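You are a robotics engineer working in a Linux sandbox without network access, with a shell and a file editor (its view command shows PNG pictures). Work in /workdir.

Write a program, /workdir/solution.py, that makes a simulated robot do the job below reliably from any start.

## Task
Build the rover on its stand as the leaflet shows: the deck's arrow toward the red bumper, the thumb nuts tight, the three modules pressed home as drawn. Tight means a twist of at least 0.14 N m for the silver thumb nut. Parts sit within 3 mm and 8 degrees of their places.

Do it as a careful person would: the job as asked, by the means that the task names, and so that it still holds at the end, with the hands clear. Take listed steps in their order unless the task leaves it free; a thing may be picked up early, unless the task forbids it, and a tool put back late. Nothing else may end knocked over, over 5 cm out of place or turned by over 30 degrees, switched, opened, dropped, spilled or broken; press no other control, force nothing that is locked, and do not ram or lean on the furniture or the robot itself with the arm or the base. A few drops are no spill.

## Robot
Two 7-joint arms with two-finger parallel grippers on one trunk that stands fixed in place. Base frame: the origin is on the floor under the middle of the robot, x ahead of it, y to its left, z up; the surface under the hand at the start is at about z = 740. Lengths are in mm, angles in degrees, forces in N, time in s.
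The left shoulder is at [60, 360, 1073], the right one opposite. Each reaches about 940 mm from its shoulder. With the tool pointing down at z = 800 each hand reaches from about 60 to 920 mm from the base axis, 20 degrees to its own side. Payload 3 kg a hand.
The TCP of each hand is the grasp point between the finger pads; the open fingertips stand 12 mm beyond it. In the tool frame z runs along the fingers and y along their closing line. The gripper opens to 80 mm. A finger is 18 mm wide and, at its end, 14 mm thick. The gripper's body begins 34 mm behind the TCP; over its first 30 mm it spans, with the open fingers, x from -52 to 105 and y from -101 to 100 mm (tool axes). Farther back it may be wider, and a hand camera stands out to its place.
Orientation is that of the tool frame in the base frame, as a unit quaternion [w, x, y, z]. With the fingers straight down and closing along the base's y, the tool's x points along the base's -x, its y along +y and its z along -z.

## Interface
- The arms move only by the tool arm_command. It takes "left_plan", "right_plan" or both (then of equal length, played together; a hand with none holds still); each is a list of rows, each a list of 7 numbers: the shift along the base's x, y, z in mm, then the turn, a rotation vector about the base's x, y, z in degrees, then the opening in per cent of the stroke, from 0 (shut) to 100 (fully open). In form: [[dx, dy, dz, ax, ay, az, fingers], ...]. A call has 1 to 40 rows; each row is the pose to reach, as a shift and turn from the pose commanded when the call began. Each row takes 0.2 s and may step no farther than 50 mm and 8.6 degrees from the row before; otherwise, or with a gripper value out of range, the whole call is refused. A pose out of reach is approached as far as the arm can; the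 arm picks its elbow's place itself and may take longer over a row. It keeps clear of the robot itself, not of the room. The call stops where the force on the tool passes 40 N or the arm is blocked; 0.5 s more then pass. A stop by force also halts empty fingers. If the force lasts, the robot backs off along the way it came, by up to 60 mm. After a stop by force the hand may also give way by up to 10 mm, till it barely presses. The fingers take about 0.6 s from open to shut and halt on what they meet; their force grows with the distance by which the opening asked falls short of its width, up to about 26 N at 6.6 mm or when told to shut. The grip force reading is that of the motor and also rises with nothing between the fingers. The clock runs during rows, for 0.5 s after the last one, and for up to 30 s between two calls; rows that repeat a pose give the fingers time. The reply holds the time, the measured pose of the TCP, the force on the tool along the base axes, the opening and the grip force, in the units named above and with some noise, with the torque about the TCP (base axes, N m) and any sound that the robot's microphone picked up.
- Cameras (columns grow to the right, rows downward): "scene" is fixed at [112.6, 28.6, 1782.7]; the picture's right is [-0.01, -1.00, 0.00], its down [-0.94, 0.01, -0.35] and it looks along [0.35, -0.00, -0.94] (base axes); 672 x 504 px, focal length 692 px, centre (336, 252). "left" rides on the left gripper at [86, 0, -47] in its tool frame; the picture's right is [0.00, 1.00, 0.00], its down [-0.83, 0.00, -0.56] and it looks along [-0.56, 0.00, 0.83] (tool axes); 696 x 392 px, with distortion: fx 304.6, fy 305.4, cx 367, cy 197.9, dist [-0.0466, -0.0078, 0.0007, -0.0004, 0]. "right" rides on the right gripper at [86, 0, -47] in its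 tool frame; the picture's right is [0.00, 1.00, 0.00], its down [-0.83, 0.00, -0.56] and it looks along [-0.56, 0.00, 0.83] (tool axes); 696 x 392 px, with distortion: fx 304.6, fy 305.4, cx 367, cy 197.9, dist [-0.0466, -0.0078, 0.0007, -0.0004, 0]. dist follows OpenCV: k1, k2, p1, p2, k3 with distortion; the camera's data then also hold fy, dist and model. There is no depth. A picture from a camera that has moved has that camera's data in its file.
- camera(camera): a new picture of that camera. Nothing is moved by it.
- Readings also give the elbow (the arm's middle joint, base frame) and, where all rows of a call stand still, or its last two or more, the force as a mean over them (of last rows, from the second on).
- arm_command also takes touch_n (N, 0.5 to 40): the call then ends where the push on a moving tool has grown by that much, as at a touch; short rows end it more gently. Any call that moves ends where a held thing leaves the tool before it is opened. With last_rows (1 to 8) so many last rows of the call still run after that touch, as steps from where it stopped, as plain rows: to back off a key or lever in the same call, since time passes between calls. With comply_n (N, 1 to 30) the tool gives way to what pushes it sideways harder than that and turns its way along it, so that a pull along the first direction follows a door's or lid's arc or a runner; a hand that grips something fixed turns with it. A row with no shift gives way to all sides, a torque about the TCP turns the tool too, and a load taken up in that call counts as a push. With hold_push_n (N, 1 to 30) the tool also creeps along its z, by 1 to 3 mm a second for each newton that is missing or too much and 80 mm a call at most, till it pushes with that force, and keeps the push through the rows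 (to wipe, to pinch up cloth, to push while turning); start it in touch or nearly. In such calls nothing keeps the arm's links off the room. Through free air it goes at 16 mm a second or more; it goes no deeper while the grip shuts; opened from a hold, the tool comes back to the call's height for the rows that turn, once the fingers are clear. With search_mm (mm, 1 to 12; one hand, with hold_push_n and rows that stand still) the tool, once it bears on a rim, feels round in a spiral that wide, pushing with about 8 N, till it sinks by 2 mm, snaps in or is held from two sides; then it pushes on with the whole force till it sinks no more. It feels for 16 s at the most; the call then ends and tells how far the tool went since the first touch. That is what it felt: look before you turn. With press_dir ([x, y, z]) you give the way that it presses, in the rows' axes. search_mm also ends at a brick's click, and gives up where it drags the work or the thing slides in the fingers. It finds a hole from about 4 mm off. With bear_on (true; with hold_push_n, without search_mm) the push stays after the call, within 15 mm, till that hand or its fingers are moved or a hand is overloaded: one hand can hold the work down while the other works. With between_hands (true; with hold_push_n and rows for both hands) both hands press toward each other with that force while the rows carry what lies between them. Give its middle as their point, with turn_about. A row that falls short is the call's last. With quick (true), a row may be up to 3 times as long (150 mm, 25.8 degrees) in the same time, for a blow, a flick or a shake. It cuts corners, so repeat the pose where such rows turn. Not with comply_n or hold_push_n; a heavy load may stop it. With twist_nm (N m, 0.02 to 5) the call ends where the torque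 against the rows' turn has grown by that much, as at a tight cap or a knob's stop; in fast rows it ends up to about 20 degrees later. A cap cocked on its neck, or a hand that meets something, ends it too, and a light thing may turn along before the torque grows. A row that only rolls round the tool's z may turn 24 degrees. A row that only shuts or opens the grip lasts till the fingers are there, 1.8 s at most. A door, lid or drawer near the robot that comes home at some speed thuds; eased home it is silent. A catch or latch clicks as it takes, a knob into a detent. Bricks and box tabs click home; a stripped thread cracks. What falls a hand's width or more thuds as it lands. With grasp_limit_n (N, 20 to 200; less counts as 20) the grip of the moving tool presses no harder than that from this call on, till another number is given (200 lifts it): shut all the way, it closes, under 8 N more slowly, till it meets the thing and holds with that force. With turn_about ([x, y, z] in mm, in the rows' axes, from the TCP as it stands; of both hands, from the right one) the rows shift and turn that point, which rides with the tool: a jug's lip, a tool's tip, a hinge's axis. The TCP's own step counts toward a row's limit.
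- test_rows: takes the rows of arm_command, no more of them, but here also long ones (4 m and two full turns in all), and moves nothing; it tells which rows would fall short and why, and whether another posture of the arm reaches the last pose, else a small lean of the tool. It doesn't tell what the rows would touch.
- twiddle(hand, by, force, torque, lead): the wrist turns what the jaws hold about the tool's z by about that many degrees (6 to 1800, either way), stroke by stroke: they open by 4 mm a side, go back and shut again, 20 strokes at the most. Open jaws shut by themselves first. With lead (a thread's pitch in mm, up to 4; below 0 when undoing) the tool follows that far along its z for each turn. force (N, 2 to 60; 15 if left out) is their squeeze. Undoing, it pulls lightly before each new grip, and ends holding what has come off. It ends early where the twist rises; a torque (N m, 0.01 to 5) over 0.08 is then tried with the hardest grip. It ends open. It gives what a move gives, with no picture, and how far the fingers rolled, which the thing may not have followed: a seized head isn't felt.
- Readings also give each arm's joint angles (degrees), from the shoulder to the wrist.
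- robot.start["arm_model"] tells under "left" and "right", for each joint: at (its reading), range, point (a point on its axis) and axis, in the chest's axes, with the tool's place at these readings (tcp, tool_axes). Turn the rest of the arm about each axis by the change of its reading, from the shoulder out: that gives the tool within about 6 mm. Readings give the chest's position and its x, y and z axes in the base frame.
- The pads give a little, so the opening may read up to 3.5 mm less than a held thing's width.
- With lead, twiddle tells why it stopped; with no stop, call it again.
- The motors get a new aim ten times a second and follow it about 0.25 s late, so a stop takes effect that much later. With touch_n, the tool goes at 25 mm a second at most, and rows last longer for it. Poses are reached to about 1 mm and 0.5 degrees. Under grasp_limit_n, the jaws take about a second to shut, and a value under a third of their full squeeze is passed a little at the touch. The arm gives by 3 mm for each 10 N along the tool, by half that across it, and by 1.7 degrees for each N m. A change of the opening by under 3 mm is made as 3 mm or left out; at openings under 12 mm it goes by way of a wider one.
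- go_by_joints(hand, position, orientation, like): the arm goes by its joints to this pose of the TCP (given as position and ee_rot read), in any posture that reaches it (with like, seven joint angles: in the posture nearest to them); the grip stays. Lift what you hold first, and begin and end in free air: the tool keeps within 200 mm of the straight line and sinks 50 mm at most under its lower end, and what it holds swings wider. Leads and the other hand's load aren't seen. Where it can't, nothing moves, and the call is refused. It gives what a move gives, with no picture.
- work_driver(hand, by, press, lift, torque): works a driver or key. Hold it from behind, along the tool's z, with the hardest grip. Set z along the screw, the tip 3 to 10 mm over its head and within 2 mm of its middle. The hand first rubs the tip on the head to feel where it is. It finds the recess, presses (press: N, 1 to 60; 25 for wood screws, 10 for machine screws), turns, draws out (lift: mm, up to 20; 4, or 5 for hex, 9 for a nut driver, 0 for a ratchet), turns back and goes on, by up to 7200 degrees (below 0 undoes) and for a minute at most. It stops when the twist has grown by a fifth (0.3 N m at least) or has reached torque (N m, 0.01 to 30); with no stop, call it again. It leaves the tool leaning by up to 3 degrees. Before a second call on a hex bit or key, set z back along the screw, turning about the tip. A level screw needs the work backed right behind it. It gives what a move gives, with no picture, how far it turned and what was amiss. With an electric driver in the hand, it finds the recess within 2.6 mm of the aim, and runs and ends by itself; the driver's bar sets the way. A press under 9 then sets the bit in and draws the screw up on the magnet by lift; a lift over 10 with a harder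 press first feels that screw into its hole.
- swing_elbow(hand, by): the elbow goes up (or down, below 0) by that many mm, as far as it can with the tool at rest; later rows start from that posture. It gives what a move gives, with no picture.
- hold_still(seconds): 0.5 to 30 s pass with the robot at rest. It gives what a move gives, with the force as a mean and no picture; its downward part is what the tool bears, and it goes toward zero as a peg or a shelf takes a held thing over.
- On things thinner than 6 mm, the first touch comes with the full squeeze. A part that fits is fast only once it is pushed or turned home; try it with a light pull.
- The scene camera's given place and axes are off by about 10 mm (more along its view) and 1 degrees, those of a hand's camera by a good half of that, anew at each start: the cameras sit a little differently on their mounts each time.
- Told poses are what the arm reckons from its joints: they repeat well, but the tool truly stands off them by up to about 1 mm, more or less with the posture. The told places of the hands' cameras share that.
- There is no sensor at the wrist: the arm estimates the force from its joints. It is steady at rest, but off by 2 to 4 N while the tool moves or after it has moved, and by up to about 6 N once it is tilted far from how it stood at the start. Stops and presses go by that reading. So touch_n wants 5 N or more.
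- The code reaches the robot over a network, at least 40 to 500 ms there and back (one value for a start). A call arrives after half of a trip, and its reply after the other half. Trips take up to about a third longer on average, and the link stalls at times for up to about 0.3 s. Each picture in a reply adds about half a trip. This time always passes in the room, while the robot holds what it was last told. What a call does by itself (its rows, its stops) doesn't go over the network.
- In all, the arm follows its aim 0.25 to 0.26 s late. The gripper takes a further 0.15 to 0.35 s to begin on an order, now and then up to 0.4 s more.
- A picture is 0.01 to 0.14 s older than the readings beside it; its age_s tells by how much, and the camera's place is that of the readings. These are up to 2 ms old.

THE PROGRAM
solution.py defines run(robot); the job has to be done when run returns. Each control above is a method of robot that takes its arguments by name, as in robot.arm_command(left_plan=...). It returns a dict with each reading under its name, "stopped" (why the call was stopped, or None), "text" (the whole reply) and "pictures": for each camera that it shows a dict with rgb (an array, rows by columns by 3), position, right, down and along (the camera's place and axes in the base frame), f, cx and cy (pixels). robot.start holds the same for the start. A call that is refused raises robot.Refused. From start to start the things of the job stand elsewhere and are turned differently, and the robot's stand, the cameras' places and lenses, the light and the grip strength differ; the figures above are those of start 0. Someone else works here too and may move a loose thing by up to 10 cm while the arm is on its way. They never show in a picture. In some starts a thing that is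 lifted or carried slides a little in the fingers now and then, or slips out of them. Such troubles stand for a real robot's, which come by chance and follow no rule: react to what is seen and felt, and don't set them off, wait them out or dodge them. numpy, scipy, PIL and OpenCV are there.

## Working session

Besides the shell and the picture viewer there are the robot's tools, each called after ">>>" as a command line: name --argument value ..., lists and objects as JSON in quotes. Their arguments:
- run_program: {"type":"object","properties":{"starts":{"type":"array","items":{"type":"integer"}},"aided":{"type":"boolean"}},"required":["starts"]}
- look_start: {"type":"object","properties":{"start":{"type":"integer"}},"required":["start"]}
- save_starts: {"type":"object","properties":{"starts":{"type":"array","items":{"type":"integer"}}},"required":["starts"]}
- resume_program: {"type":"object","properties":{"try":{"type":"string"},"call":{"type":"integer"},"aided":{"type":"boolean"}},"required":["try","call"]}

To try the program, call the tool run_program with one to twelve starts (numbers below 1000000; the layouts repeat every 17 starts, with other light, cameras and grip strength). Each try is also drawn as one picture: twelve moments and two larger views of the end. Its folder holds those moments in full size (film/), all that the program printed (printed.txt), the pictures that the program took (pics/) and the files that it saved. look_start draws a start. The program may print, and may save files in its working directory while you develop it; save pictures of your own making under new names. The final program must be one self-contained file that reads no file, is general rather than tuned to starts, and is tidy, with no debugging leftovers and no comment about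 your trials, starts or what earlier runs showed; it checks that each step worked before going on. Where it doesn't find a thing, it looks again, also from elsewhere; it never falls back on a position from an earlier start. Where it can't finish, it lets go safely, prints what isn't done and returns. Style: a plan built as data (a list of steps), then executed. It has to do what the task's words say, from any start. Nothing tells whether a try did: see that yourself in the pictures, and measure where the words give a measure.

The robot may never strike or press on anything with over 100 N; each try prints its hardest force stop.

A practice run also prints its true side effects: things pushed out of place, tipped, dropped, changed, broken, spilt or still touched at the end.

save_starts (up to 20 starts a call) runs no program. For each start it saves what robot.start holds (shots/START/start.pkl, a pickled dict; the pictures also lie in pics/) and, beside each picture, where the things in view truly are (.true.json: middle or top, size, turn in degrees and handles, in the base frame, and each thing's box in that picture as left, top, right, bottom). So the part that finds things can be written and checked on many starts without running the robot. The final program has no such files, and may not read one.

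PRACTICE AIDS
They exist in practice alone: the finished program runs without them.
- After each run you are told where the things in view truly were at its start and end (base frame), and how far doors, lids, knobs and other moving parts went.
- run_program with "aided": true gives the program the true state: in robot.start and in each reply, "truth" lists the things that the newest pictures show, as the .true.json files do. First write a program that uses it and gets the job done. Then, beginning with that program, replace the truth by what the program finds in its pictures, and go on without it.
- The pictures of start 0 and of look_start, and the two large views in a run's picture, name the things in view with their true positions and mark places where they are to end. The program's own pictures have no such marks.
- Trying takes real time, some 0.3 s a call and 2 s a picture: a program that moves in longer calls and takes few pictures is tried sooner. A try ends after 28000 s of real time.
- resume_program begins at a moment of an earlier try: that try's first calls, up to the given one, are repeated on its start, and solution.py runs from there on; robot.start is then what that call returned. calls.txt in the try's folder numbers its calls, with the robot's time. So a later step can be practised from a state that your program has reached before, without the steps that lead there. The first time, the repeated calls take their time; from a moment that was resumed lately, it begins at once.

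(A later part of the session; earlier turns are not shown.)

>>> run_program --starts '[1360,1532,1533,1535,1536,1538,1539,1541,1542,1543,1544,1546]'

```text
start 1360: the program ran to its end; ended at 3385 s after 2407 calls; force stops 1, the hardest at 40 N; side effects: none; picture: runs/069_start1360/film.png
truly, at the start (base frame, mm): wheel drive middle [543.0, 297.0, 768.0], turned -74.0 degrees; wheel drive middle [450.0, 284.0, 768.0], turned -122.0 degrees; wheel drive middle [660.0, 140.0, 763.0], turned -35.0 degrees; wheel drive middle [426.0, 184.0, 768.0], turned 38.0 degrees; rover battery middle [467.0, 25.0, 757.0], turned -18.0 degrees; deck spacer middle [371.0, -132.0, 760.0], turned -82.0 degrees; deck spacer middle [627.0, -137.0, 760.0], turned -90.0 degrees; deck spacer middle [478.0, -243.0, 760.0], turned -12.0 degrees; deck spacer middle [693.0, -418.0, 752.0], turned 34.0 degrees; rover deck middle [578.0, -323.0, 781.0], turned -90.0 degrees; silver thumb nut middle [352.0, 109.0, 750.0], turned 91.0 degrees; silver thumb nut middle [405.0, -285.0, 754.0], turned -3.0 degrees; silver thumb nut middle [427.0, -137.0, 754.0], turned -80.0 degrees; silver thumb nut middle [500.0, -105.0, 754.0], turned 88.0 degrees; motor driver middle [494.0, -294.0, 757.0], turned 31.0 degrees; rover controller middle [483.0, -177.0, 754.0], turned -7.0 degrees
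truly, at the end (base frame, mm): wheel drive middle [591.0, -152.0, 793.0], turned 90.0 degrees; wheel drive middle [523.0, -151.0, 793.0], turned -90.0 degrees; wheel drive middle [524.0, 17.0, 793.0], turned -90.0 degrees; wheel drive middle [592.0, 16.0, 793.0], turned 90.0 degrees; deck spacer middle [522.0, -27.0, 794.0], turned -29.0 degrees; rover deck middle [559.0, -68.0, 827.0], turned -90.0 degrees; silver thumb nut middle [522.0, -107.0, 815.0], turned -28.0 degrees; silver thumb nut middle [522.0, -27.0, 815.0], turned 28.0 degrees; silver thumb nut middle [594.0, -27.0, 815.0], turned -115.0 degrees; silver thumb nut middle [594.0, -107.0, 815.0], turned -9.0 degrees; motor driver middle [559.0, 10.0, 820.0], turned -90.0 degrees; rover controller middle [559.0, -148.0, 818.0], turned -90.0 degrees; range sensor middle [558.0, -69.0, 856.0], turned -90.0 degrees
place the front right thumb nut: the thumb nut sits badly in the fingers
place the front right thumb nut: the thumb nut didn't go into its place
place the front right thumb nut: the thumb nut sits badly in the fingers
place the front right thumb nut: the thumb nut sits badly in the fingers
place the front right thumb nut: the thumb nut didn't go into its place
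place the front right thumb nut: the thumb nut didn't go into its place
place the front right thumb nut: the thumb nut sits badly in the fingers
place the front right thumb nut: the thumb nut didn't go into its place
place the front right thumb nut: the right hand didn't get all the way (stopped in row 3 (right hand): the held thing left the tool; the commanded pose is now the measured one)
place the front right thumb nut: the right hand didn't get all the way (stopped (right hand): the force on the tool passed its limit at 40 N (the readings are from after the stop); the commanded pose is now the measured one)
place the front right thumb nut: the thumb nut isn't where it was
The rover is built.

start 1532: the program ran to its end; ended at 1980 s after 1136 calls; force stops 0; side effects: none; picture: runs/069_start1532/film.png
truly, at the start (base frame, mm): wheel drive middle [288.0, 222.0, 768.0], turned 58.0 degrees; wheel drive middle [422.0, 310.0, 768.0], turned -11.0 degrees; wheel drive middle [352.0, 413.0, 767.0], turned 21.0 degrees; wheel drive middle [547.0, 230.0, 763.0], turned -90.0 degrees; rover battery middle [294.0, 56.0, 757.0], turned 133.0 degrees; deck spacer middle [271.0, -66.0, 760.0], turned -24.0 degrees; deck spacer middle [377.0, -111.0, 760.0], turned 9.0 degrees; deck spacer middle [581.0, -32.0, 752.0], turned -119.0 degrees; deck spacer middle [384.0, -13.0, 760.0], turned -157.0 degrees; rover deck middle [478.0, -223.0, 781.0], turned -90.0 degrees; silver thumb nut middle [535.0, 22.0, 754.0], turned -54.0 degrees; silver thumb nut middle [251.0, 137.0, 750.0], turned 97.0 degrees; silver thumb nut middle [256.0, -140.0, 750.0], turned 95.0 degrees; silver thumb nut middle [300.0, -231.0, 754.0], turned -26.0 degrees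; motor driver middle [411.0, -369.0, 750.0], turned 116.0 degrees; rover controller middle [365.0, -218.0, 755.0], turned -144.0 degrees
truly, at the end (base frame, mm): wheel drive middle [424.0, -51.0, 793.0], turned -90.0 degrees; wheel drive middle [423.0, 116.0, 793.0], turned -89.0 degrees; wheel drive middle [491.0, 116.0, 793.0], turned 90.0 degrees; wheel drive middle [491.0, -51.0, 793.0], turned 90.0 degrees; deck spacer middle [422.0, -7.0, 794.0], turned -113.0 degrees; deck spacer middle [422.0, 73.0, 794.0], turned -106.0 degrees; rover deck middle [458.0, 32.0, 827.0], turned -90.0 degrees; silver thumb nut middle [493.0, 72.0, 815.0], turned -178.0 degrees; silver thumb nut middle [422.0, -8.0, 815.0], turned -32.0 degrees; silver thumb nut middle [421.0, 72.0, 815.0], turned 148.0 degrees; silver thumb nut middle [494.0, -8.0, 815.0], turned -156.0 degrees; motor driver middle [458.0, 110.0, 821.0], turned -90.0 degrees; rover controller middle [459.0, -48.0, 817.0], turned -90.0 degrees; range sensor middle [458.0, 31.0, 857.0], turned -90.0 degrees
The rover is built.

start 1533: the program ran to its end; ended at 2106 s after 1265 calls; force stops 0; side effects: none; picture: runs/069_start1533/film.png
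truly, at the start (base frame, mm): wheel drive middle [555.0, 222.0, 781.0], turned -91.0 degrees; wheel drive middle [536.0, 398.0, 768.0], turned -26.0 degrees; wheel drive middle [617.0, 204.0, 773.0], turned 145.0 degrees; wheel drive middle [650.0, 357.0, 768.0], turned -161.0 degrees; rover battery middle [749.0, 265.0, 757.0], turned 57.0 degrees; deck spacer middle [468.0, 168.0, 760.0], turned -83.0 degrees; deck spacer middle [531.0, -244.0, 760.0], turned 66.0 degrees; deck spacer middle [546.0, -298.0, 760.0], turned 132.0 degrees; deck spacer middle [756.0, -20.0, 746.0], turned -84.0 degrees; rover deck middle [678.0, -223.0, 781.0], turned -90.0 degrees; silver thumb nut middle [594.0, 5.0, 754.0], turned -16.0 degrees; silver thumb nut middle [555.0, -2.0, 754.0], turned -9.0 degrees; silver thumb nut middle [451.0, -309.0, 750.0], turned -88.0 degrees; silver thumb nut middle [465.0, 92.0, 754.0], turned 42.0 degrees; motor driver middle [740.0, -85.0, 758.0], turned 109.0 degrees; rover controller middle [536.0, -413.0, 746.0], turned 118.0 degrees
truly, at the end (base frame, mm): wheel drive middle [691.0, 116.0, 793.0], turned 90.0 degrees; wheel drive middle [624.0, 116.0, 793.0], turned -90.0 degrees; wheel drive middle [624.0, -52.0, 793.0], turned -90.0 degrees; wheel drive middle [691.0, -52.0, 793.0], turned 90.0 degrees; deck spacer middle [622.0, 73.0, 794.0], turned -90.0 degrees; deck spacer middle [621.0, -8.0, 794.0], turned 4.0 degrees; rover deck middle [658.0, 32.0, 827.0], turned -90.0 degrees; silver thumb nut middle [693.0, 72.0, 815.0], turned 30.0 degrees; silver thumb nut middle [621.0, 72.0, 815.0], turned 172.0 degrees; silver thumb nut middle [622.0, -8.0, 815.0], turned -66.0 degrees; silver thumb nut middle [694.0, -8.0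, 815.0], turned -89.0 degrees; motor driver middle [657.0, 110.0, 821.0], turned -90.0 degrees; rover controller middle [658.0, -48.0, 817.0], turned -90.0 degrees; range sensor middle [658.0, 30.0, 856.0], turned -90.0 degrees
place the range sensor: the range sensor lies otherwise than it seemed
The rover is built.

start 1535: the program ran to its end; ended at 1928 s after 1273 calls; force stops 0; side effects: none; picture: runs/069_start1535/film.png
truly, at the start (base frame, mm): wheel drive middle [573.0, 289.0, 768.0], turned 59.0 degrees; wheel drive middle [469.0, 164.0, 768.0], turned 134.0 degrees; wheel drive middle [510.0, 34.0, 768.0], turned -141.0 degrees; wheel drive middle [721.0, 130.0, 763.0], turned -77.0 degrees; rover battery middle [430.0, -58.0, 757.0], turned -73.0 degrees; deck spacer middle [420.0, -177.0, 760.0], turned 1.0 degrees; deck spacer middle [504.0, -330.0, 760.0], turned -33.0 degrees; deck spacer middle [527.0, -247.0, 760.0], turned 69.0 degrees; deck spacer middle [626.0, -447.0, 760.0], turned -179.0 degrees; rover deck middle [628.0, -323.0, 781.0], turned -90.0 degrees; silver thumb nut middle [401.0, 151.0, 750.0], turned -86.0 degrees; silver thumb nut middle [417.0, -125.0, 754.0], turned -113.0 degrees; silver thumb nut middle [466.0, -279.0, 754.0], turned -13.0 degrees; silver thumb nut middle [414.0, 106.0, 754.0], turned -169.0 degrees; motor driver middle [555.0, -298.0, 757.0], turned 19.0 degrees; rover controller middle [730.0, -189.0, 746.0], turned -129.0 degrees
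truly, at the end (base frame, mm): wheel drive middle [574.0, 16.0, 793.0], turned -90.0 degrees; wheel drive middle [641.0, 15.0, 793.0], turned 90.0 degrees; wheel drive middle [641.0, -153.0, 793.0], turned 90.0 degrees; wheel drive middle [573.0, -152.0, 793.0], turned -90.0 degrees; rover battery middle [608.0, -69.0, 793.0], turned -90.0 degrees; deck spacer middle [571.0, -28.0, 794.0], turned -32.0 degrees; deck spacer middle [643.0, -29.0, 794.0], turned 33.0 degrees; rover deck middle [608.0, -69.0, 827.0], turned -90.0 degrees; silver thumb nut middle [572.0, -109.0, 815.0], turned 20.0 degrees; silver thumb nut middle [644.0, -109.0, 815.0], turned 148.0 degrees; silver thumb nut middle [572.0, -29.0, 815.0], turned 61.0 degrees; motor driver middle [608.0, 9.0, 820.0], turned -90.0 degrees; rover controller middle [609.0, -149.0, 817.0], turned -90.0 degrees; range sensor middle [608.0, -71.0, 856.0], turned -90.0 degrees
place the rear left wheel drive: the left hand didn't get all the way (stopped in row 1 (left hand): the held thing left the tool; the commanded pose is now the measured one)
place the front right wheel drive: the left hand didn't get all the way (stopped in row 4 (left hand): the held thing left the tool; the commanded pose is now the measured one)
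place the front right thumb nut: the right hand didn't get all the way (stopped in row 4 (right hand): the held thing left the tool; the commanded pose is now the measured one)
The rover is built.

start 1536: the program ran to its end; ended at 1627 s after 1093 calls; force stops 0; side effects: none; picture: runs/069_start1536/film.png
truly, at the start (base frame, mm): wheel drive middle [630.0, 253.0, 768.0], turned -165.0 degrees; wheel drive middle [564.0, 158.0, 781.0], turned -43.0 degrees; wheel drive middle [681.0, 173.0, 760.0], turned -90.0 degrees; wheel drive middle [432.0, 336.0, 768.0], turned 102.0 degrees; rover battery middle [421.0, 64.0, 757.0], turned 137.0 degrees; deck spacer middle [364.0, 285.0, 760.0], turned 81.0 degrees; deck spacer middle [473.0, -150.0, 760.0], turned 11.0 degrees; deck spacer middle [666.0, -142.0, 752.0], turned 21.0 degrees; deck spacer middle [512.0, -249.0, 760.0], turned 163.0 degrees; rover deck middle [578.0, -273.0, 781.0], turned -90.0 degrees; silver thumb nut middle [356.0, 143.0, 749.0], turned 116.0 degrees; silver thumb nut middle [377.0, -399.0, 754.0], turned -107.0 degrees; silver thumb nut middle [651.0, -15.0, 748.0], turned -87.0 degrees; silver thumb nut middle [374.0, -87.0, 754.0], turned 52.0 degrees; motor driver middle [463.0, -240.0, 762.0], turned -90.0 degrees; rover controller middle [653.0, -79.0, 746.0], turned 175.0 degrees
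truly, at the end (base frame, mm): wheel drive middle [523.0, 66.0, 793.0], turned -90.0 degrees; wheel drive middle [591.0, 65.0, 793.0], turned 90.0 degrees; wheel drive middle [592.0, -102.0, 793.0], turned 91.0 degrees; wheel drive middle [524.0, -102.0, 793.0], turned -90.0 degrees; rover battery middle [558.0, -19.0, 793.0], turned -90.0 degrees; deck spacer middle [522.0, -59.0, 794.0], turned 171.0 degrees; deck spacer middle [594.0, 21.0, 794.0], turned -121.0 degrees; deck spacer middle [594.0, -59.0, 794.0], turned 104.0 degrees; deck spacer middle [522.0, 21.0, 794.0], turned 91.0 degrees; rover deck middle [558.0, -18.0, 827.0], turned -89.0 degrees; silver thumb nut middle [522.0, -59.0, 815.0], turned 34.0 degrees; silver thumb nut middle [522.0, 21.0, 815.0], turned 32.0 degrees; silver thumb nut middle [594.0, 22.0, 815.0], turned -114.0 degrees; silver thumb nut middle [594.0, -58.0, 815.0], turned -147.0 degrees; motor driver middle [557.0, 60.0, 820.0], turned -90.0 degrees; rover controller middle [559.0, -98.0, 817.0], turned -89.0 degrees
The rover is built.

start 1538: the program ran to its end; ended at 1873 s after 1163 calls; force stops 0; side effects: none; picture: runs/069_start1538/film.png
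truly, at the start (base frame, mm): wheel drive middle [357.0, 211.0, 768.0], turned -12.0 degrees; wheel drive middle [367.0, 274.0, 768.0], turned -90.0 degrees; wheel drive middle [475.0, 160.0, 773.0], turned 115.0 degrees; wheel drive middle [587.0, 215.0, 768.0], turned 174.0 degrees; rover battery middle [334.0, 58.0, 757.0], turned -33.0 degrees; deck spacer middle [335.0, -268.0, 760.0], turned -162.0 degrees; deck spacer middle [585.0, -154.0, 760.0], turned -8.0 degrees; deck spacer middle [448.0, -319.0, 760.0], turned -92.0 degrees; deck spacer middle [443.0, -185.0, 760.0], turned 148.0 degrees; rover deck middle [528.0, -273.0, 781.0], turned -90.0 degrees; silver thumb nut middle [351.0, -150.0, 754.0], turned -3.0 degrees; silver thumb nut middle [375.0, -13.0, 754.0], turned 26.0 degrees; silver thumb nut middle [321.0, -321.0, 754.0], turned 53.0 degrees; silver thumb nut middle [322.0, -213.0, 754.0], turned -122.0 degrees; motor driver middle [377.0, -311.0, 757.0], turned -172.0 degrees; rover controller middle [602.0, -94.0, 752.0], turned 107.0 degrees
truly, at the end (base frame, mm): wheel drive middle [474.0, 65.0, 793.0], turned -90.0 degrees; wheel drive middle [542.0, -102.0, 793.0], turned 90.0 degrees; wheel drive middle [474.0, -102.0, 793.0], turned -90.0 degrees; wheel drive middle [542.0, 66.0, 793.0], turned 90.0 degrees; deck spacer middle [471.0, 22.0, 794.0], turned 101.0 degrees; deck spacer middle [471.0, -59.0, 794.0], turned 173.0 degrees; rover deck middle [507.0, -19.0, 827.0], turned -90.0 degrees; silver thumb nut middle [544.0, -58.0, 815.0], turned 54.0 degrees; silver thumb nut middle [544.0, 22.0, 815.0], turned 18.0 degrees; silver thumb nut middle [472.0, -58.0, 815.0], turned -42.0 degrees; silver thumb nut middle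 [472.0, 22.0, 815.0], turned -168.0 degrees; motor driver middle [507.0, 59.0, 821.0], turned -90.0 degrees; rover controller middle [508.0, -99.0, 818.0], turned -90.0 degrees; range sensor middle [507.0, -21.0, 856.0], turned -90.0 degrees
place the range sensor: the right hand didn't get all the way (stopped (right hand): the held thing left the tool; the commanded pose is now the measured one)
The rover is built.

start 1539: the program ran to its end; ended at 1891 s after 1110 calls; force stops 0; side effects: none; picture: runs/069_start1539/film.png
truly, at the start (base frame, mm): wheel drive middle [403.0, 203.0, 768.0], turned -93.0 degrees; wheel drive middle [658.0, 217.0, 763.0], turned -42.0 degrees; wheel drive middle [574.0, 183.0, 773.0], turned -99.0 degrees; wheel drive middle [521.0, 407.0, 768.0], turned 9.0 degrees; rover battery middle [398.0, 104.0, 757.0], turned -26.0 degrees; deck spacer middle [364.0, -170.0, 760.0], turned -138.0 degrees; deck spacer middle [489.0, -46.0, 760.0], turned 30.0 degrees; deck spacer middle [437.0, -210.0, 760.0], turned 59.0 degrees; deck spacer middle [433.0, -145.0, 760.0], turned -158.0 degrees; rover deck middle [578.0, -223.0, 781.0], turned -90.0 degrees; silver thumb nut middle [620.0, 16.0, 754.0], turned -76.0 degrees; silver thumb nut middle [355.0, -271.0, 748.0], turned -90.0 degrees; silver thumb nut middle [357.0, -40.0, 750.0], turned 153.0 degrees; silver thumb nut middle [357.0, -312.0, 750.0], turned 93.0 degrees; motor driver middle [498.0, -177.0, 758.0], turned 30.0 degrees; rover controller middle [464.0, -253.0, 758.0], turned -90.0 degrees
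truly, at the end (base frame, mm): wheel drive middle [592.0, 115.0, 793.0], turned 90.0 degrees; wheel drive middle [524.0, 116.0, 793.0], turned -90.0 degrees; wheel drive middle [524.0, -53.0, 793.0], turned -90.0 degrees; wheel drive middle [592.0, -53.0, 793.0], turned 90.0 degrees; deck spacer middle [522.0, -8.0, 794.0], turned 73.0 degrees; deck spacer middle [522.0, 72.0, 794.0], turned 74.0 degrees; rover deck middle [558.0, 31.0, 827.0], turned -90.0 degrees; silver thumb nut middle [594.0, 71.0, 815.0], turned 46.0 degrees; silver thumb nut middle [522.0, 71.0, 815.0], turned -112.0 degrees; silver thumb nut middle [594.0, -9.0, 815.0], turned 79.0 degrees; silver thumb nut middle [522.0, -9.0, 815.0], turned 70.0 degrees; motor driver middle [559.0, 109.0, 820.0], turned -90.0 degrees; rover controller middle [559.0, -49.0, 817.0], turned -90.0 degrees; range sensor middle [558.0, 30.0, 856.0], turned -90.0 degrees
The rover is built.

start 1541: the program ran to its end; ended at 1940 s after 1080 calls; force stops 0; side effects: none; picture: runs/069_start1541/film.png
truly, at the start (base frame, mm): wheel drive middle [358.0, 218.0, 768.0], turned -163.0 degrees; wheel drive middle [589.0, 241.0, 765.0], turned 111.0 degrees; wheel drive middle [492.0, 279.0, 768.0], turned 32.0 degrees; wheel drive middle [546.0, 374.0, 768.0], turned -134.0 degrees; rover battery middle [400.0, 139.0, 757.0], turned 125.0 degrees; deck spacer middle [305.0, -50.0, 752.0], turned -60.0 degrees; deck spacer middle [592.0, -28.0, 760.0], turned -99.0 degrees; deck spacer middle [480.0, -368.0, 752.0], turned 103.0 degrees; deck spacer middle [385.0, -304.0, 760.0], turned -165.0 degrees; rover deck middle [528.0, -223.0, 781.0], turned -90.0 degrees; silver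 thumb nut middle [348.0, -201.0, 754.0], turned 148.0 degrees; silver thumb nut middle [317.0, 8.0, 754.0], turned 30.0 degrees; silver thumb nut middle [316.0, 85.0, 754.0], turned 29.0 degrees; silver thumb nut middle [349.0, -277.0, 754.0], turned 130.0 degrees; motor driver middle [617.0, -223.0, 750.0], turned -65.0 degrees; rover controller middle [395.0, -394.0, 746.0], turned 36.0 degrees
truly, at the end (base frame, mm): wheel drive middle [542.0, -51.0, 793.0], turned 91.0 degrees; wheel drive middle [541.0, 117.0, 793.0], turned 91.0 degrees; wheel drive middle [474.0, 116.0, 793.0], turned -90.0 degrees; wheel drive middle [475.0, -52.0, 793.0], turned -89.0 degrees; deck spacer middle [472.0, -8.0, 794.0], turned 88.0 degrees; deck spacer middle [472.0, 72.0, 794.0], turned -51.0 degrees; rover deck middle [508.0, 32.0, 827.0], turned -90.0 degrees; silver thumb nut middle [472.0, 72.0, 815.0], turned 41.0 degrees; silver thumb nut middle [544.0, 73.0, 815.0], turned -57.0 degrees; silver thumb nut middle [544.0, -7.0, 815.0], turned -63.0 degrees; silver thumb nut middle [472.0, -8.0, 815.0], turned 102.0 degrees; motor driver middle [508.0, 110.0, 821.0], turned -90.0 degrees; rover controller middle [509.0, -48.0, 818.0], turned -89.0 degrees; range sensor middle [508.0, 31.0, 856.0], turned -89.0 degrees
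place the controller: the jaws missed the controller
place the controller: the controller lies otherwise than it seemed
The rover is built.

start 1542: the program ran to its end; ended at 2254 s after 1386 calls; force stops 0; side effects: none; picture: runs/069_start1542/film.png
truly, at the start (base frame, mm): wheel drive middle [419.0, 30.0, 768.0], turned 109.0 degrees; wheel drive middle [538.0, 214.0, 780.0], turned -104.0 degrees; wheel drive middle [587.0, 87.0, 774.0], turned -76.0 degrees; wheel drive middle [630.0, 229.0, 768.0], turned 176.0 degrees; rover battery middle [650.0, 129.0, 756.0], turned -166.0 degrees; deck spacer middle [658.0, -99.0, 746.0], turned -93.0 degrees; deck spacer middle [641.0, -169.0, 760.0], turned 170.0 degrees; deck spacer middle [655.0, -371.0, 746.0], turned -92.0 degrees; deck spacer middle [677.0, -130.0, 752.0], turned -87.0 degrees; rover deck middle [578.0, -323.0, 781.0], turned -90.0 degrees; silver thumb nut middle [376.0, -157.0, 754.0], turned 129.0 degrees; silver thumb nut middle [352.0, 127.0, 750.0], turned 97.0 degrees; silver thumb nut middle [364.0, -336.0, 754.0], turned 12.0 degrees; silver thumb nut middle [366.0, -374.0, 754.0], turned 177.0 degrees; motor driver middle [463.0, -476.0, 750.0], turned -13.0 degrees; rover controller middle [487.0, -224.0, 754.0], turned -108.0 degrees
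truly, at the end (base frame, mm): wheel drive middle [591.0, 16.0, 793.0], turned 90.0 degrees; wheel drive middle [592.0, -152.0, 793.0], turned 90.0 degrees; wheel drive middle [524.0, -152.0, 793.0], turned -90.0 degrees; wheel drive middle [524.0, 15.0, 793.0], turned -90.0 degrees; rover battery middle [558.0, -69.0, 792.0], turned 90.0 degrees; deck spacer middle [522.0, -28.0, 794.0], turned 168.0 degrees; deck spacer middle [594.0, -28.0, 794.0], turned -107.0 degrees; deck spacer middle [522.0, -108.0, 794.0], turned -121.0 degrees; deck spacer middle [594.0, -108.0, 794.0], turned 173.0 degrees; rover deck middle [558.0, -68.0, 827.0], turned -91.0 degrees; silver thumb nut middle [594.0, -28.0, 815.0], turned 86.0 degrees; silver thumb nut middle [522.0, -108.0, 815.0], turned -158.0 degrees; silver thumb nut middle [594.0, -108.0, 815.0], turned -66.0 degrees; silver thumb nut middle [522.0, -28.0, 815.0], turned -90.0 degrees; motor driver middle [558.0, 10.0, 821.0], turned -90.0 degrees; rover controller middle [558.0, -148.0, 817.0], turned -90.0 degrees
The rover is built.

start 1543: the program ran to its end; ended at 1783 s after 1045 calls; force stops 0; side effects: none; picture: runs/069_start1543/film.png
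truly, at the start (base frame, mm): wheel drive middle [586.0, 91.0, 765.0], turned 79.0 degrees; wheel drive middle [376.0, 195.0, 768.0], turned -119.0 degrees; wheel drive middle [383.0, 86.0, 779.0], turned -132.0 degrees; wheel drive middle [607.0, 197.0, 763.0], turned -84.0 degrees; rover battery middle [333.0, -66.0, 757.0], turned -1.0 degrees; deck spacer middle [318.0, -231.0, 760.0], turned -110.0 degrees; deck spacer middle [625.0, -184.0, 752.0], turned 121.0 degrees; deck spacer middle [435.0, -486.0, 760.0], turned 32.0 degrees; deck spacer middle [385.0, -231.0, 760.0], turned -58.0 degrees; rover deck middle [528.0, -373.0, 781.0], turned -90.0 degrees; silver thumb nut middle [325.0, -143.0, 754.0], turned -155.0 degrees; silver thumb nut middle [351.0, -347.0, 754.0], turned 68.0 degrees; silver thumb nut middle [444.0, -111.0, 754.0], turned -114.0 degrees; silver thumb nut middle [338.0, -471.0, 754.0], turned 86.0 degrees; motor driver middle [627.0, -389.0, 750.0], turned 33.0 degrees; rover controller middle [480.0, -573.0, 746.0], turned -58.0 degrees
truly, at the end (base frame, mm): wheel drive middle [542.0, -35.0, 793.0], turned 90.0 degrees; wheel drive middle [475.0, -202.0, 793.0], turned -90.0 degrees; wheel drive middle [543.0, -202.0, 793.0], turned 90.0 degrees; wheel drive middle [474.0, -35.0, 793.0], turned -90.0 degrees; rover battery middle [508.0, -118.0, 792.0], turned 90.0 degrees; deck spacer middle [472.0, -78.0, 794.0], turned -109.0 degrees; deck spacer middle [544.0, -79.0, 794.0], turned -143.0 degrees; deck spacer middle [472.0, -159.0, 794.0], turned -154.0 degrees; deck spacer middle [544.0, -158.0, 794.0], turned -162.0 degrees; rover deck middle [508.0, -118.0, 827.0], turned -90.0 degrees; silver thumb nut middle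 [544.0, -78.0, 815.0], turned 154.0 degrees; silver thumb nut middle [472.0, -79.0, 815.0], turned -174.0 degrees; silver thumb nut middle [544.0, -158.0, 815.0], turned 14.0 degrees; silver thumb nut middle [472.0, -159.0, 815.0], turned -6.0 degrees; motor driver middle [508.0, -40.0, 820.0], turned -90.0 degrees; rover controller middle [509.0, -198.0, 817.0], turned -90.0 degrees
The rover is built.

start 1544: the program ran to its end; ended at 2068 s after 1141 calls; force stops 0; side effects: none; picture: runs/069_start1544/film.png
truly, at the start (base frame, mm): wheel drive middle [402.0, 200.0, 772.0], turned -10.0 degrees; wheel drive middle [287.0, 41.0, 768.0], turned 133.0 degrees; wheel drive middle [531.0, 225.0, 765.0], turned 75.0 degrees; wheel drive middle [421.0, 350.0, 768.0], turned 101.0 degrees; rover battery middle [280.0, 217.0, 757.0], turned -178.0 degrees; deck spacer middle [324.0, -105.0, 760.0], turned -57.0 degrees; deck spacer middle [582.0, -236.0, 752.0], turned -5.0 degrees; deck spacer middle [563.0, -47.0, 752.0], turned -53.0 degrees; deck spacer middle [463.0, -391.0, 752.0], turned -116.0 degrees; rover deck middle [478.0, -223.0, 781.0], turned -90.0 degrees; silver thumb nut middle [292.0, -165.0, 754.0], turned 108.0 degrees; silver thumb nut middle [539.0, 24.0, 754.0], turned 75.0 degrees; silver thumb nut middle [399.0, 8.0, 754.0], turned -174.0 degrees; silver thumb nut middle [278.0, -277.0, 754.0], turned 126.0 degrees; motor driver middle [351.0, -161.0, 757.0], turned 74.0 degrees; rover controller middle [364.0, -253.0, 758.0], turned -90.0 degrees
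truly, at the end (base frame, mm): wheel drive middle [424.0, 116.0, 793.0], turned -90.0 degrees; wheel drive middle [492.0, 116.0, 793.0], turned 90.0 degrees; wheel drive middle [492.0, -52.0, 793.0], turned 90.0 degrees; wheel drive middle [424.0, -52.0, 793.0], turned -90.0 degrees; rover deck middle [458.0, 32.0, 827.0], turned -91.0 degrees; silver thumb nut middle [422.0, 72.0, 815.0], turned 81.0 degrees; silver thumb nut middle [494.0, 72.0, 815.0], turned 53.0 degrees; silver thumb nut middle [494.0, -8.0, 815.0], turned -3.0 degrees; silver thumb nut middle [422.0, -8.0, 815.0], turned 130.0 degrees; motor driver middle [459.0, 110.0, 820.0], turned -90.0 degrees; rover controller middle [458.0, -48.0, 817.0], turned -90.0 degrees; range sensor middle [458.0, 30.0, 856.0], turned -90.0 degrees
place the rear right thumb nut: the jaws missed the thumb nut
The rover is built.

start 1546: the program ran to its end; ended at 1870 s after 1236 calls; force stops 0; side effects: none; picture: runs/069_start1546/film.png
truly, at the start (base frame, mm): wheel drive middle [538.0, 196.0, 773.0], turned -24.0 degrees; wheel drive middle [421.0, 325.0, 768.0], turned -116.0 degrees; wheel drive middle [571.0, 351.0, 768.0], turned 61.0 degrees; wheel drive middle [650.0, 195.0, 765.0], turned 139.0 degrees; rover battery middle [452.0, 84.0, 757.0], turned -178.0 degrees; deck spacer middle [376.0, 210.0, 760.0], turned 8.0 degrees; deck spacer middle [472.0, -202.0, 760.0], turned -179.0 degrees; deck spacer middle [636.0, -71.0, 760.0], turned -62.0 degrees; deck spacer middle [452.0, -398.0, 760.0], turned 89.0 degrees; rover deck middle [578.0, -273.0, 781.0], turned -90.0 degrees; silver thumb nut middle [495.0, -33.0, 754.0], turned 146.0 degrees; silver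 thumb nut middle [372.0, 34.0, 754.0], turned 69.0 degrees; silver thumb nut middle [377.0, -151.0, 754.0], turned 57.0 degrees; silver thumb nut middle [357.0, -369.0, 750.0], turned 154.0 degrees; motor driver middle [537.0, -430.0, 750.0], turned 114.0 degrees; rover controller middle [649.0, -234.0, 746.0], turned 0.0 degrees
truly, at the end (base frame, mm): wheel drive middle [524.0, 66.0, 793.0], turned -90.0 degrees; wheel drive middle [592.0, -102.0, 793.0], turned 90.0 degrees; wheel drive middle [524.0, -102.0, 793.0], turned -90.0 degrees; wheel drive middle [592.0, 66.0, 793.0], turned 90.0 degrees; deck spacer middle [521.0, 22.0, 794.0], turned 4.0 degrees; deck spacer middle [522.0, -58.0, 794.0], turned -163.0 degrees; rover deck middle [558.0, -18.0, 827.0], turned -90.0 degrees; silver thumb nut middle [522.0, 22.0, 815.0], turned -133.0 degrees; silver thumb nut middle [594.0, 22.0, 815.0], turned 52.0 degrees; silver thumb nut middle [594.0, -58.0, 815.0], turned -48.0 degrees; silver thumb nut middle [522.0, -58.0, 815.0], turned 158.0 degrees; motor driver middle [558.0, 60.0, 821.0], turned -90.0 degrees; rover controller middle [558.0, -98.0, 817.0], turned -90.0 degrees; range sensor middle [558.0, -20.0, 856.0], turned -90.0 degrees
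place the rear left thumb nut: the thumb nut isn't where it was
place the range sensor: the range sensor lies otherwise than it seemed
The rover is built.
```

View /workdir/v/ends69.jpg

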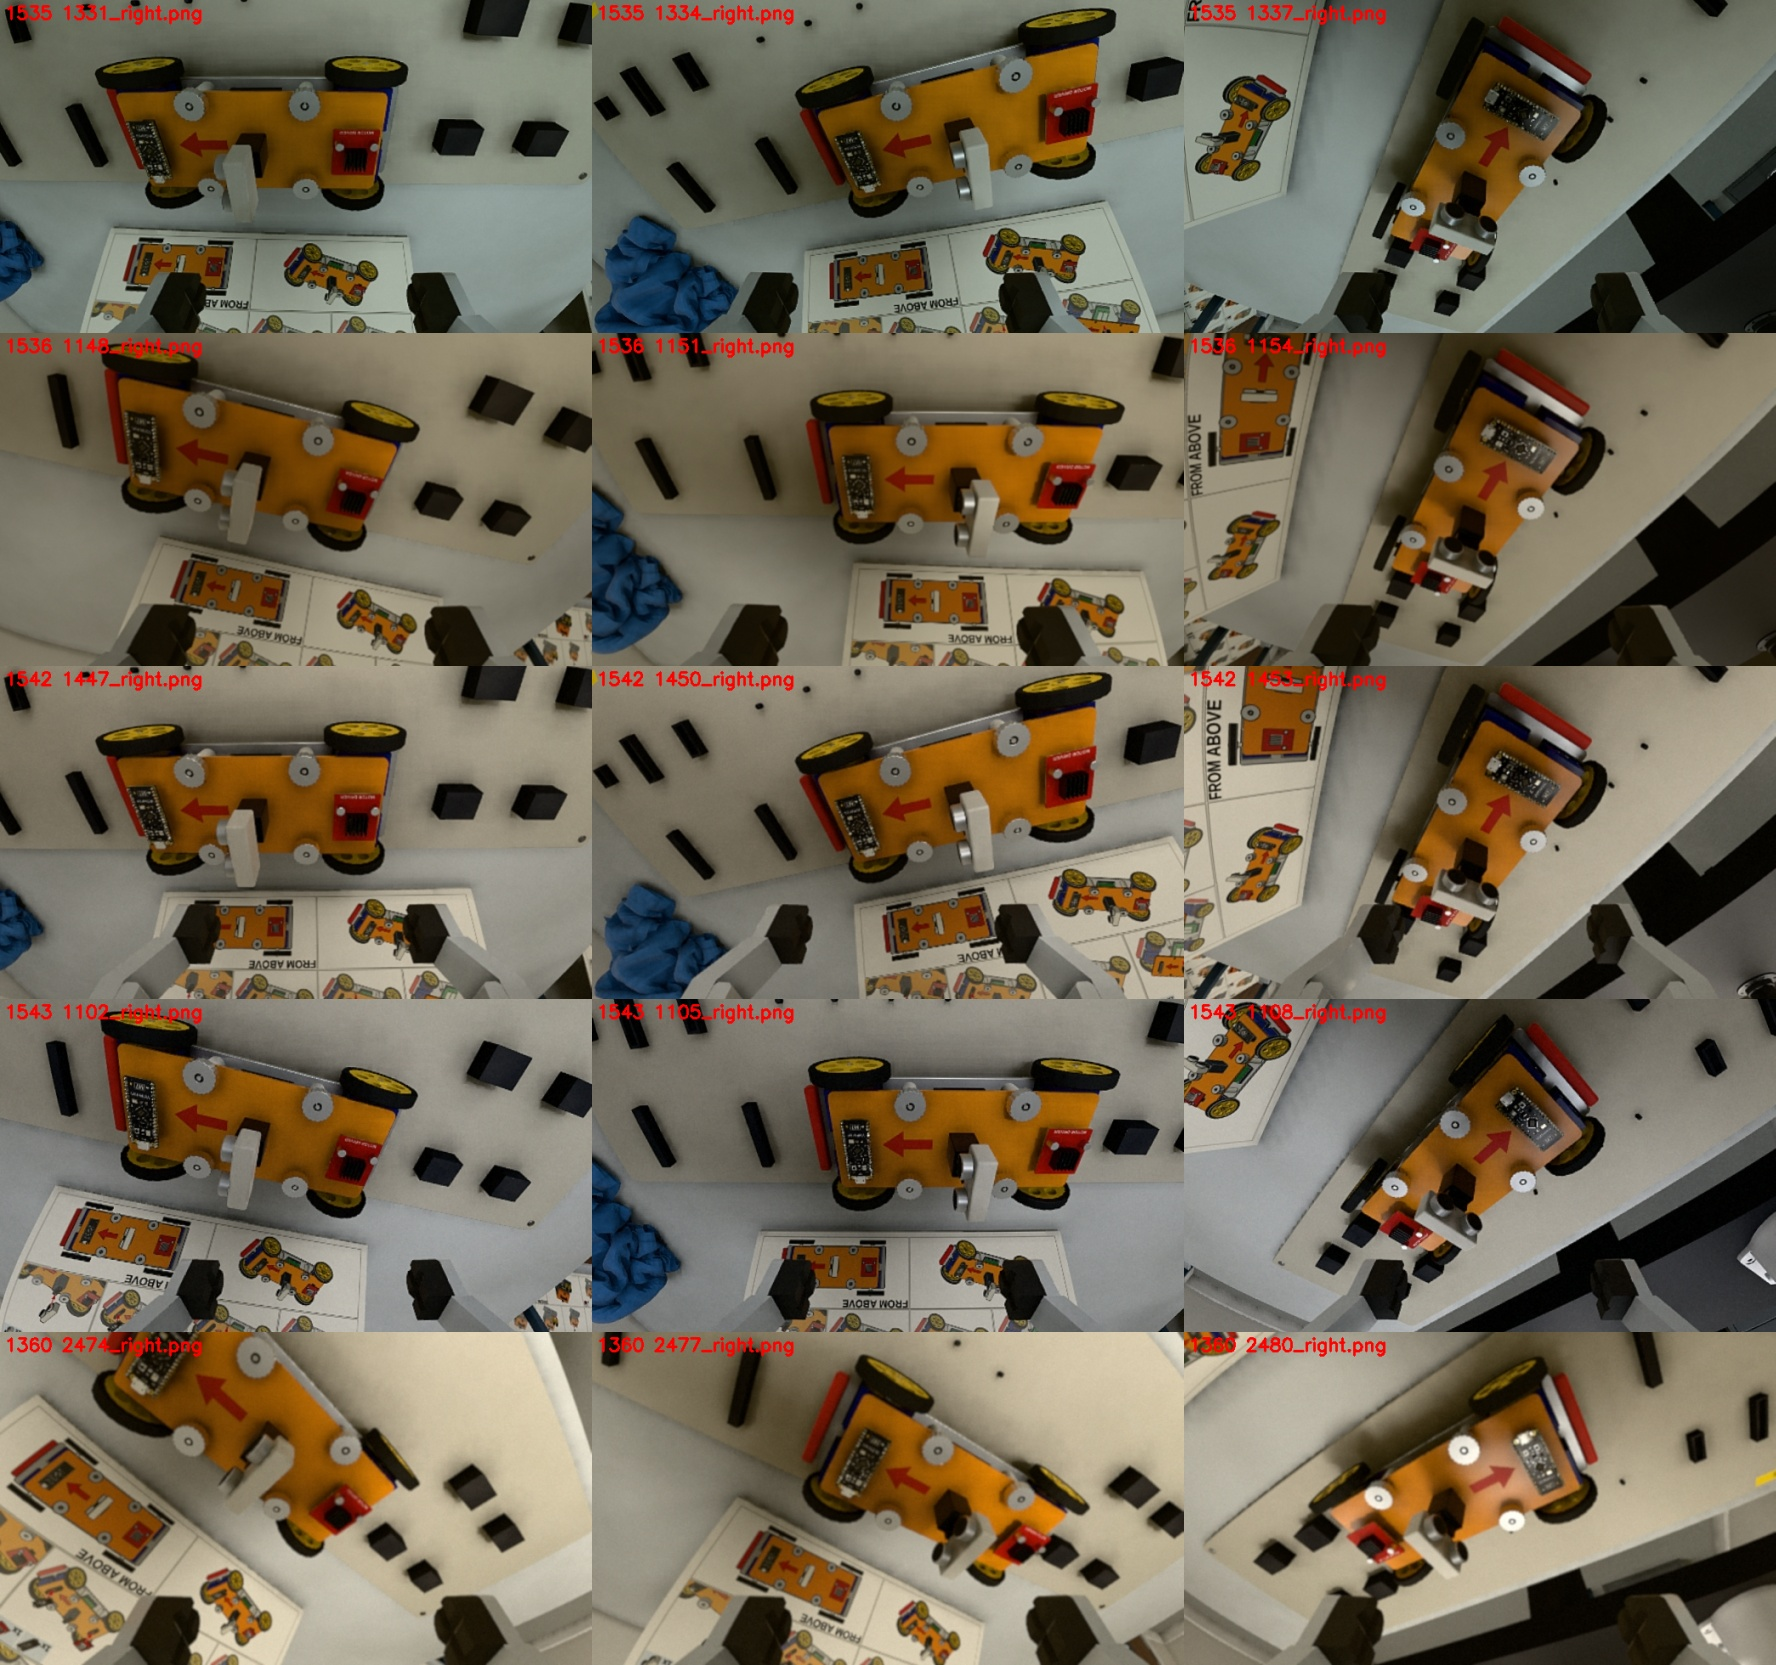

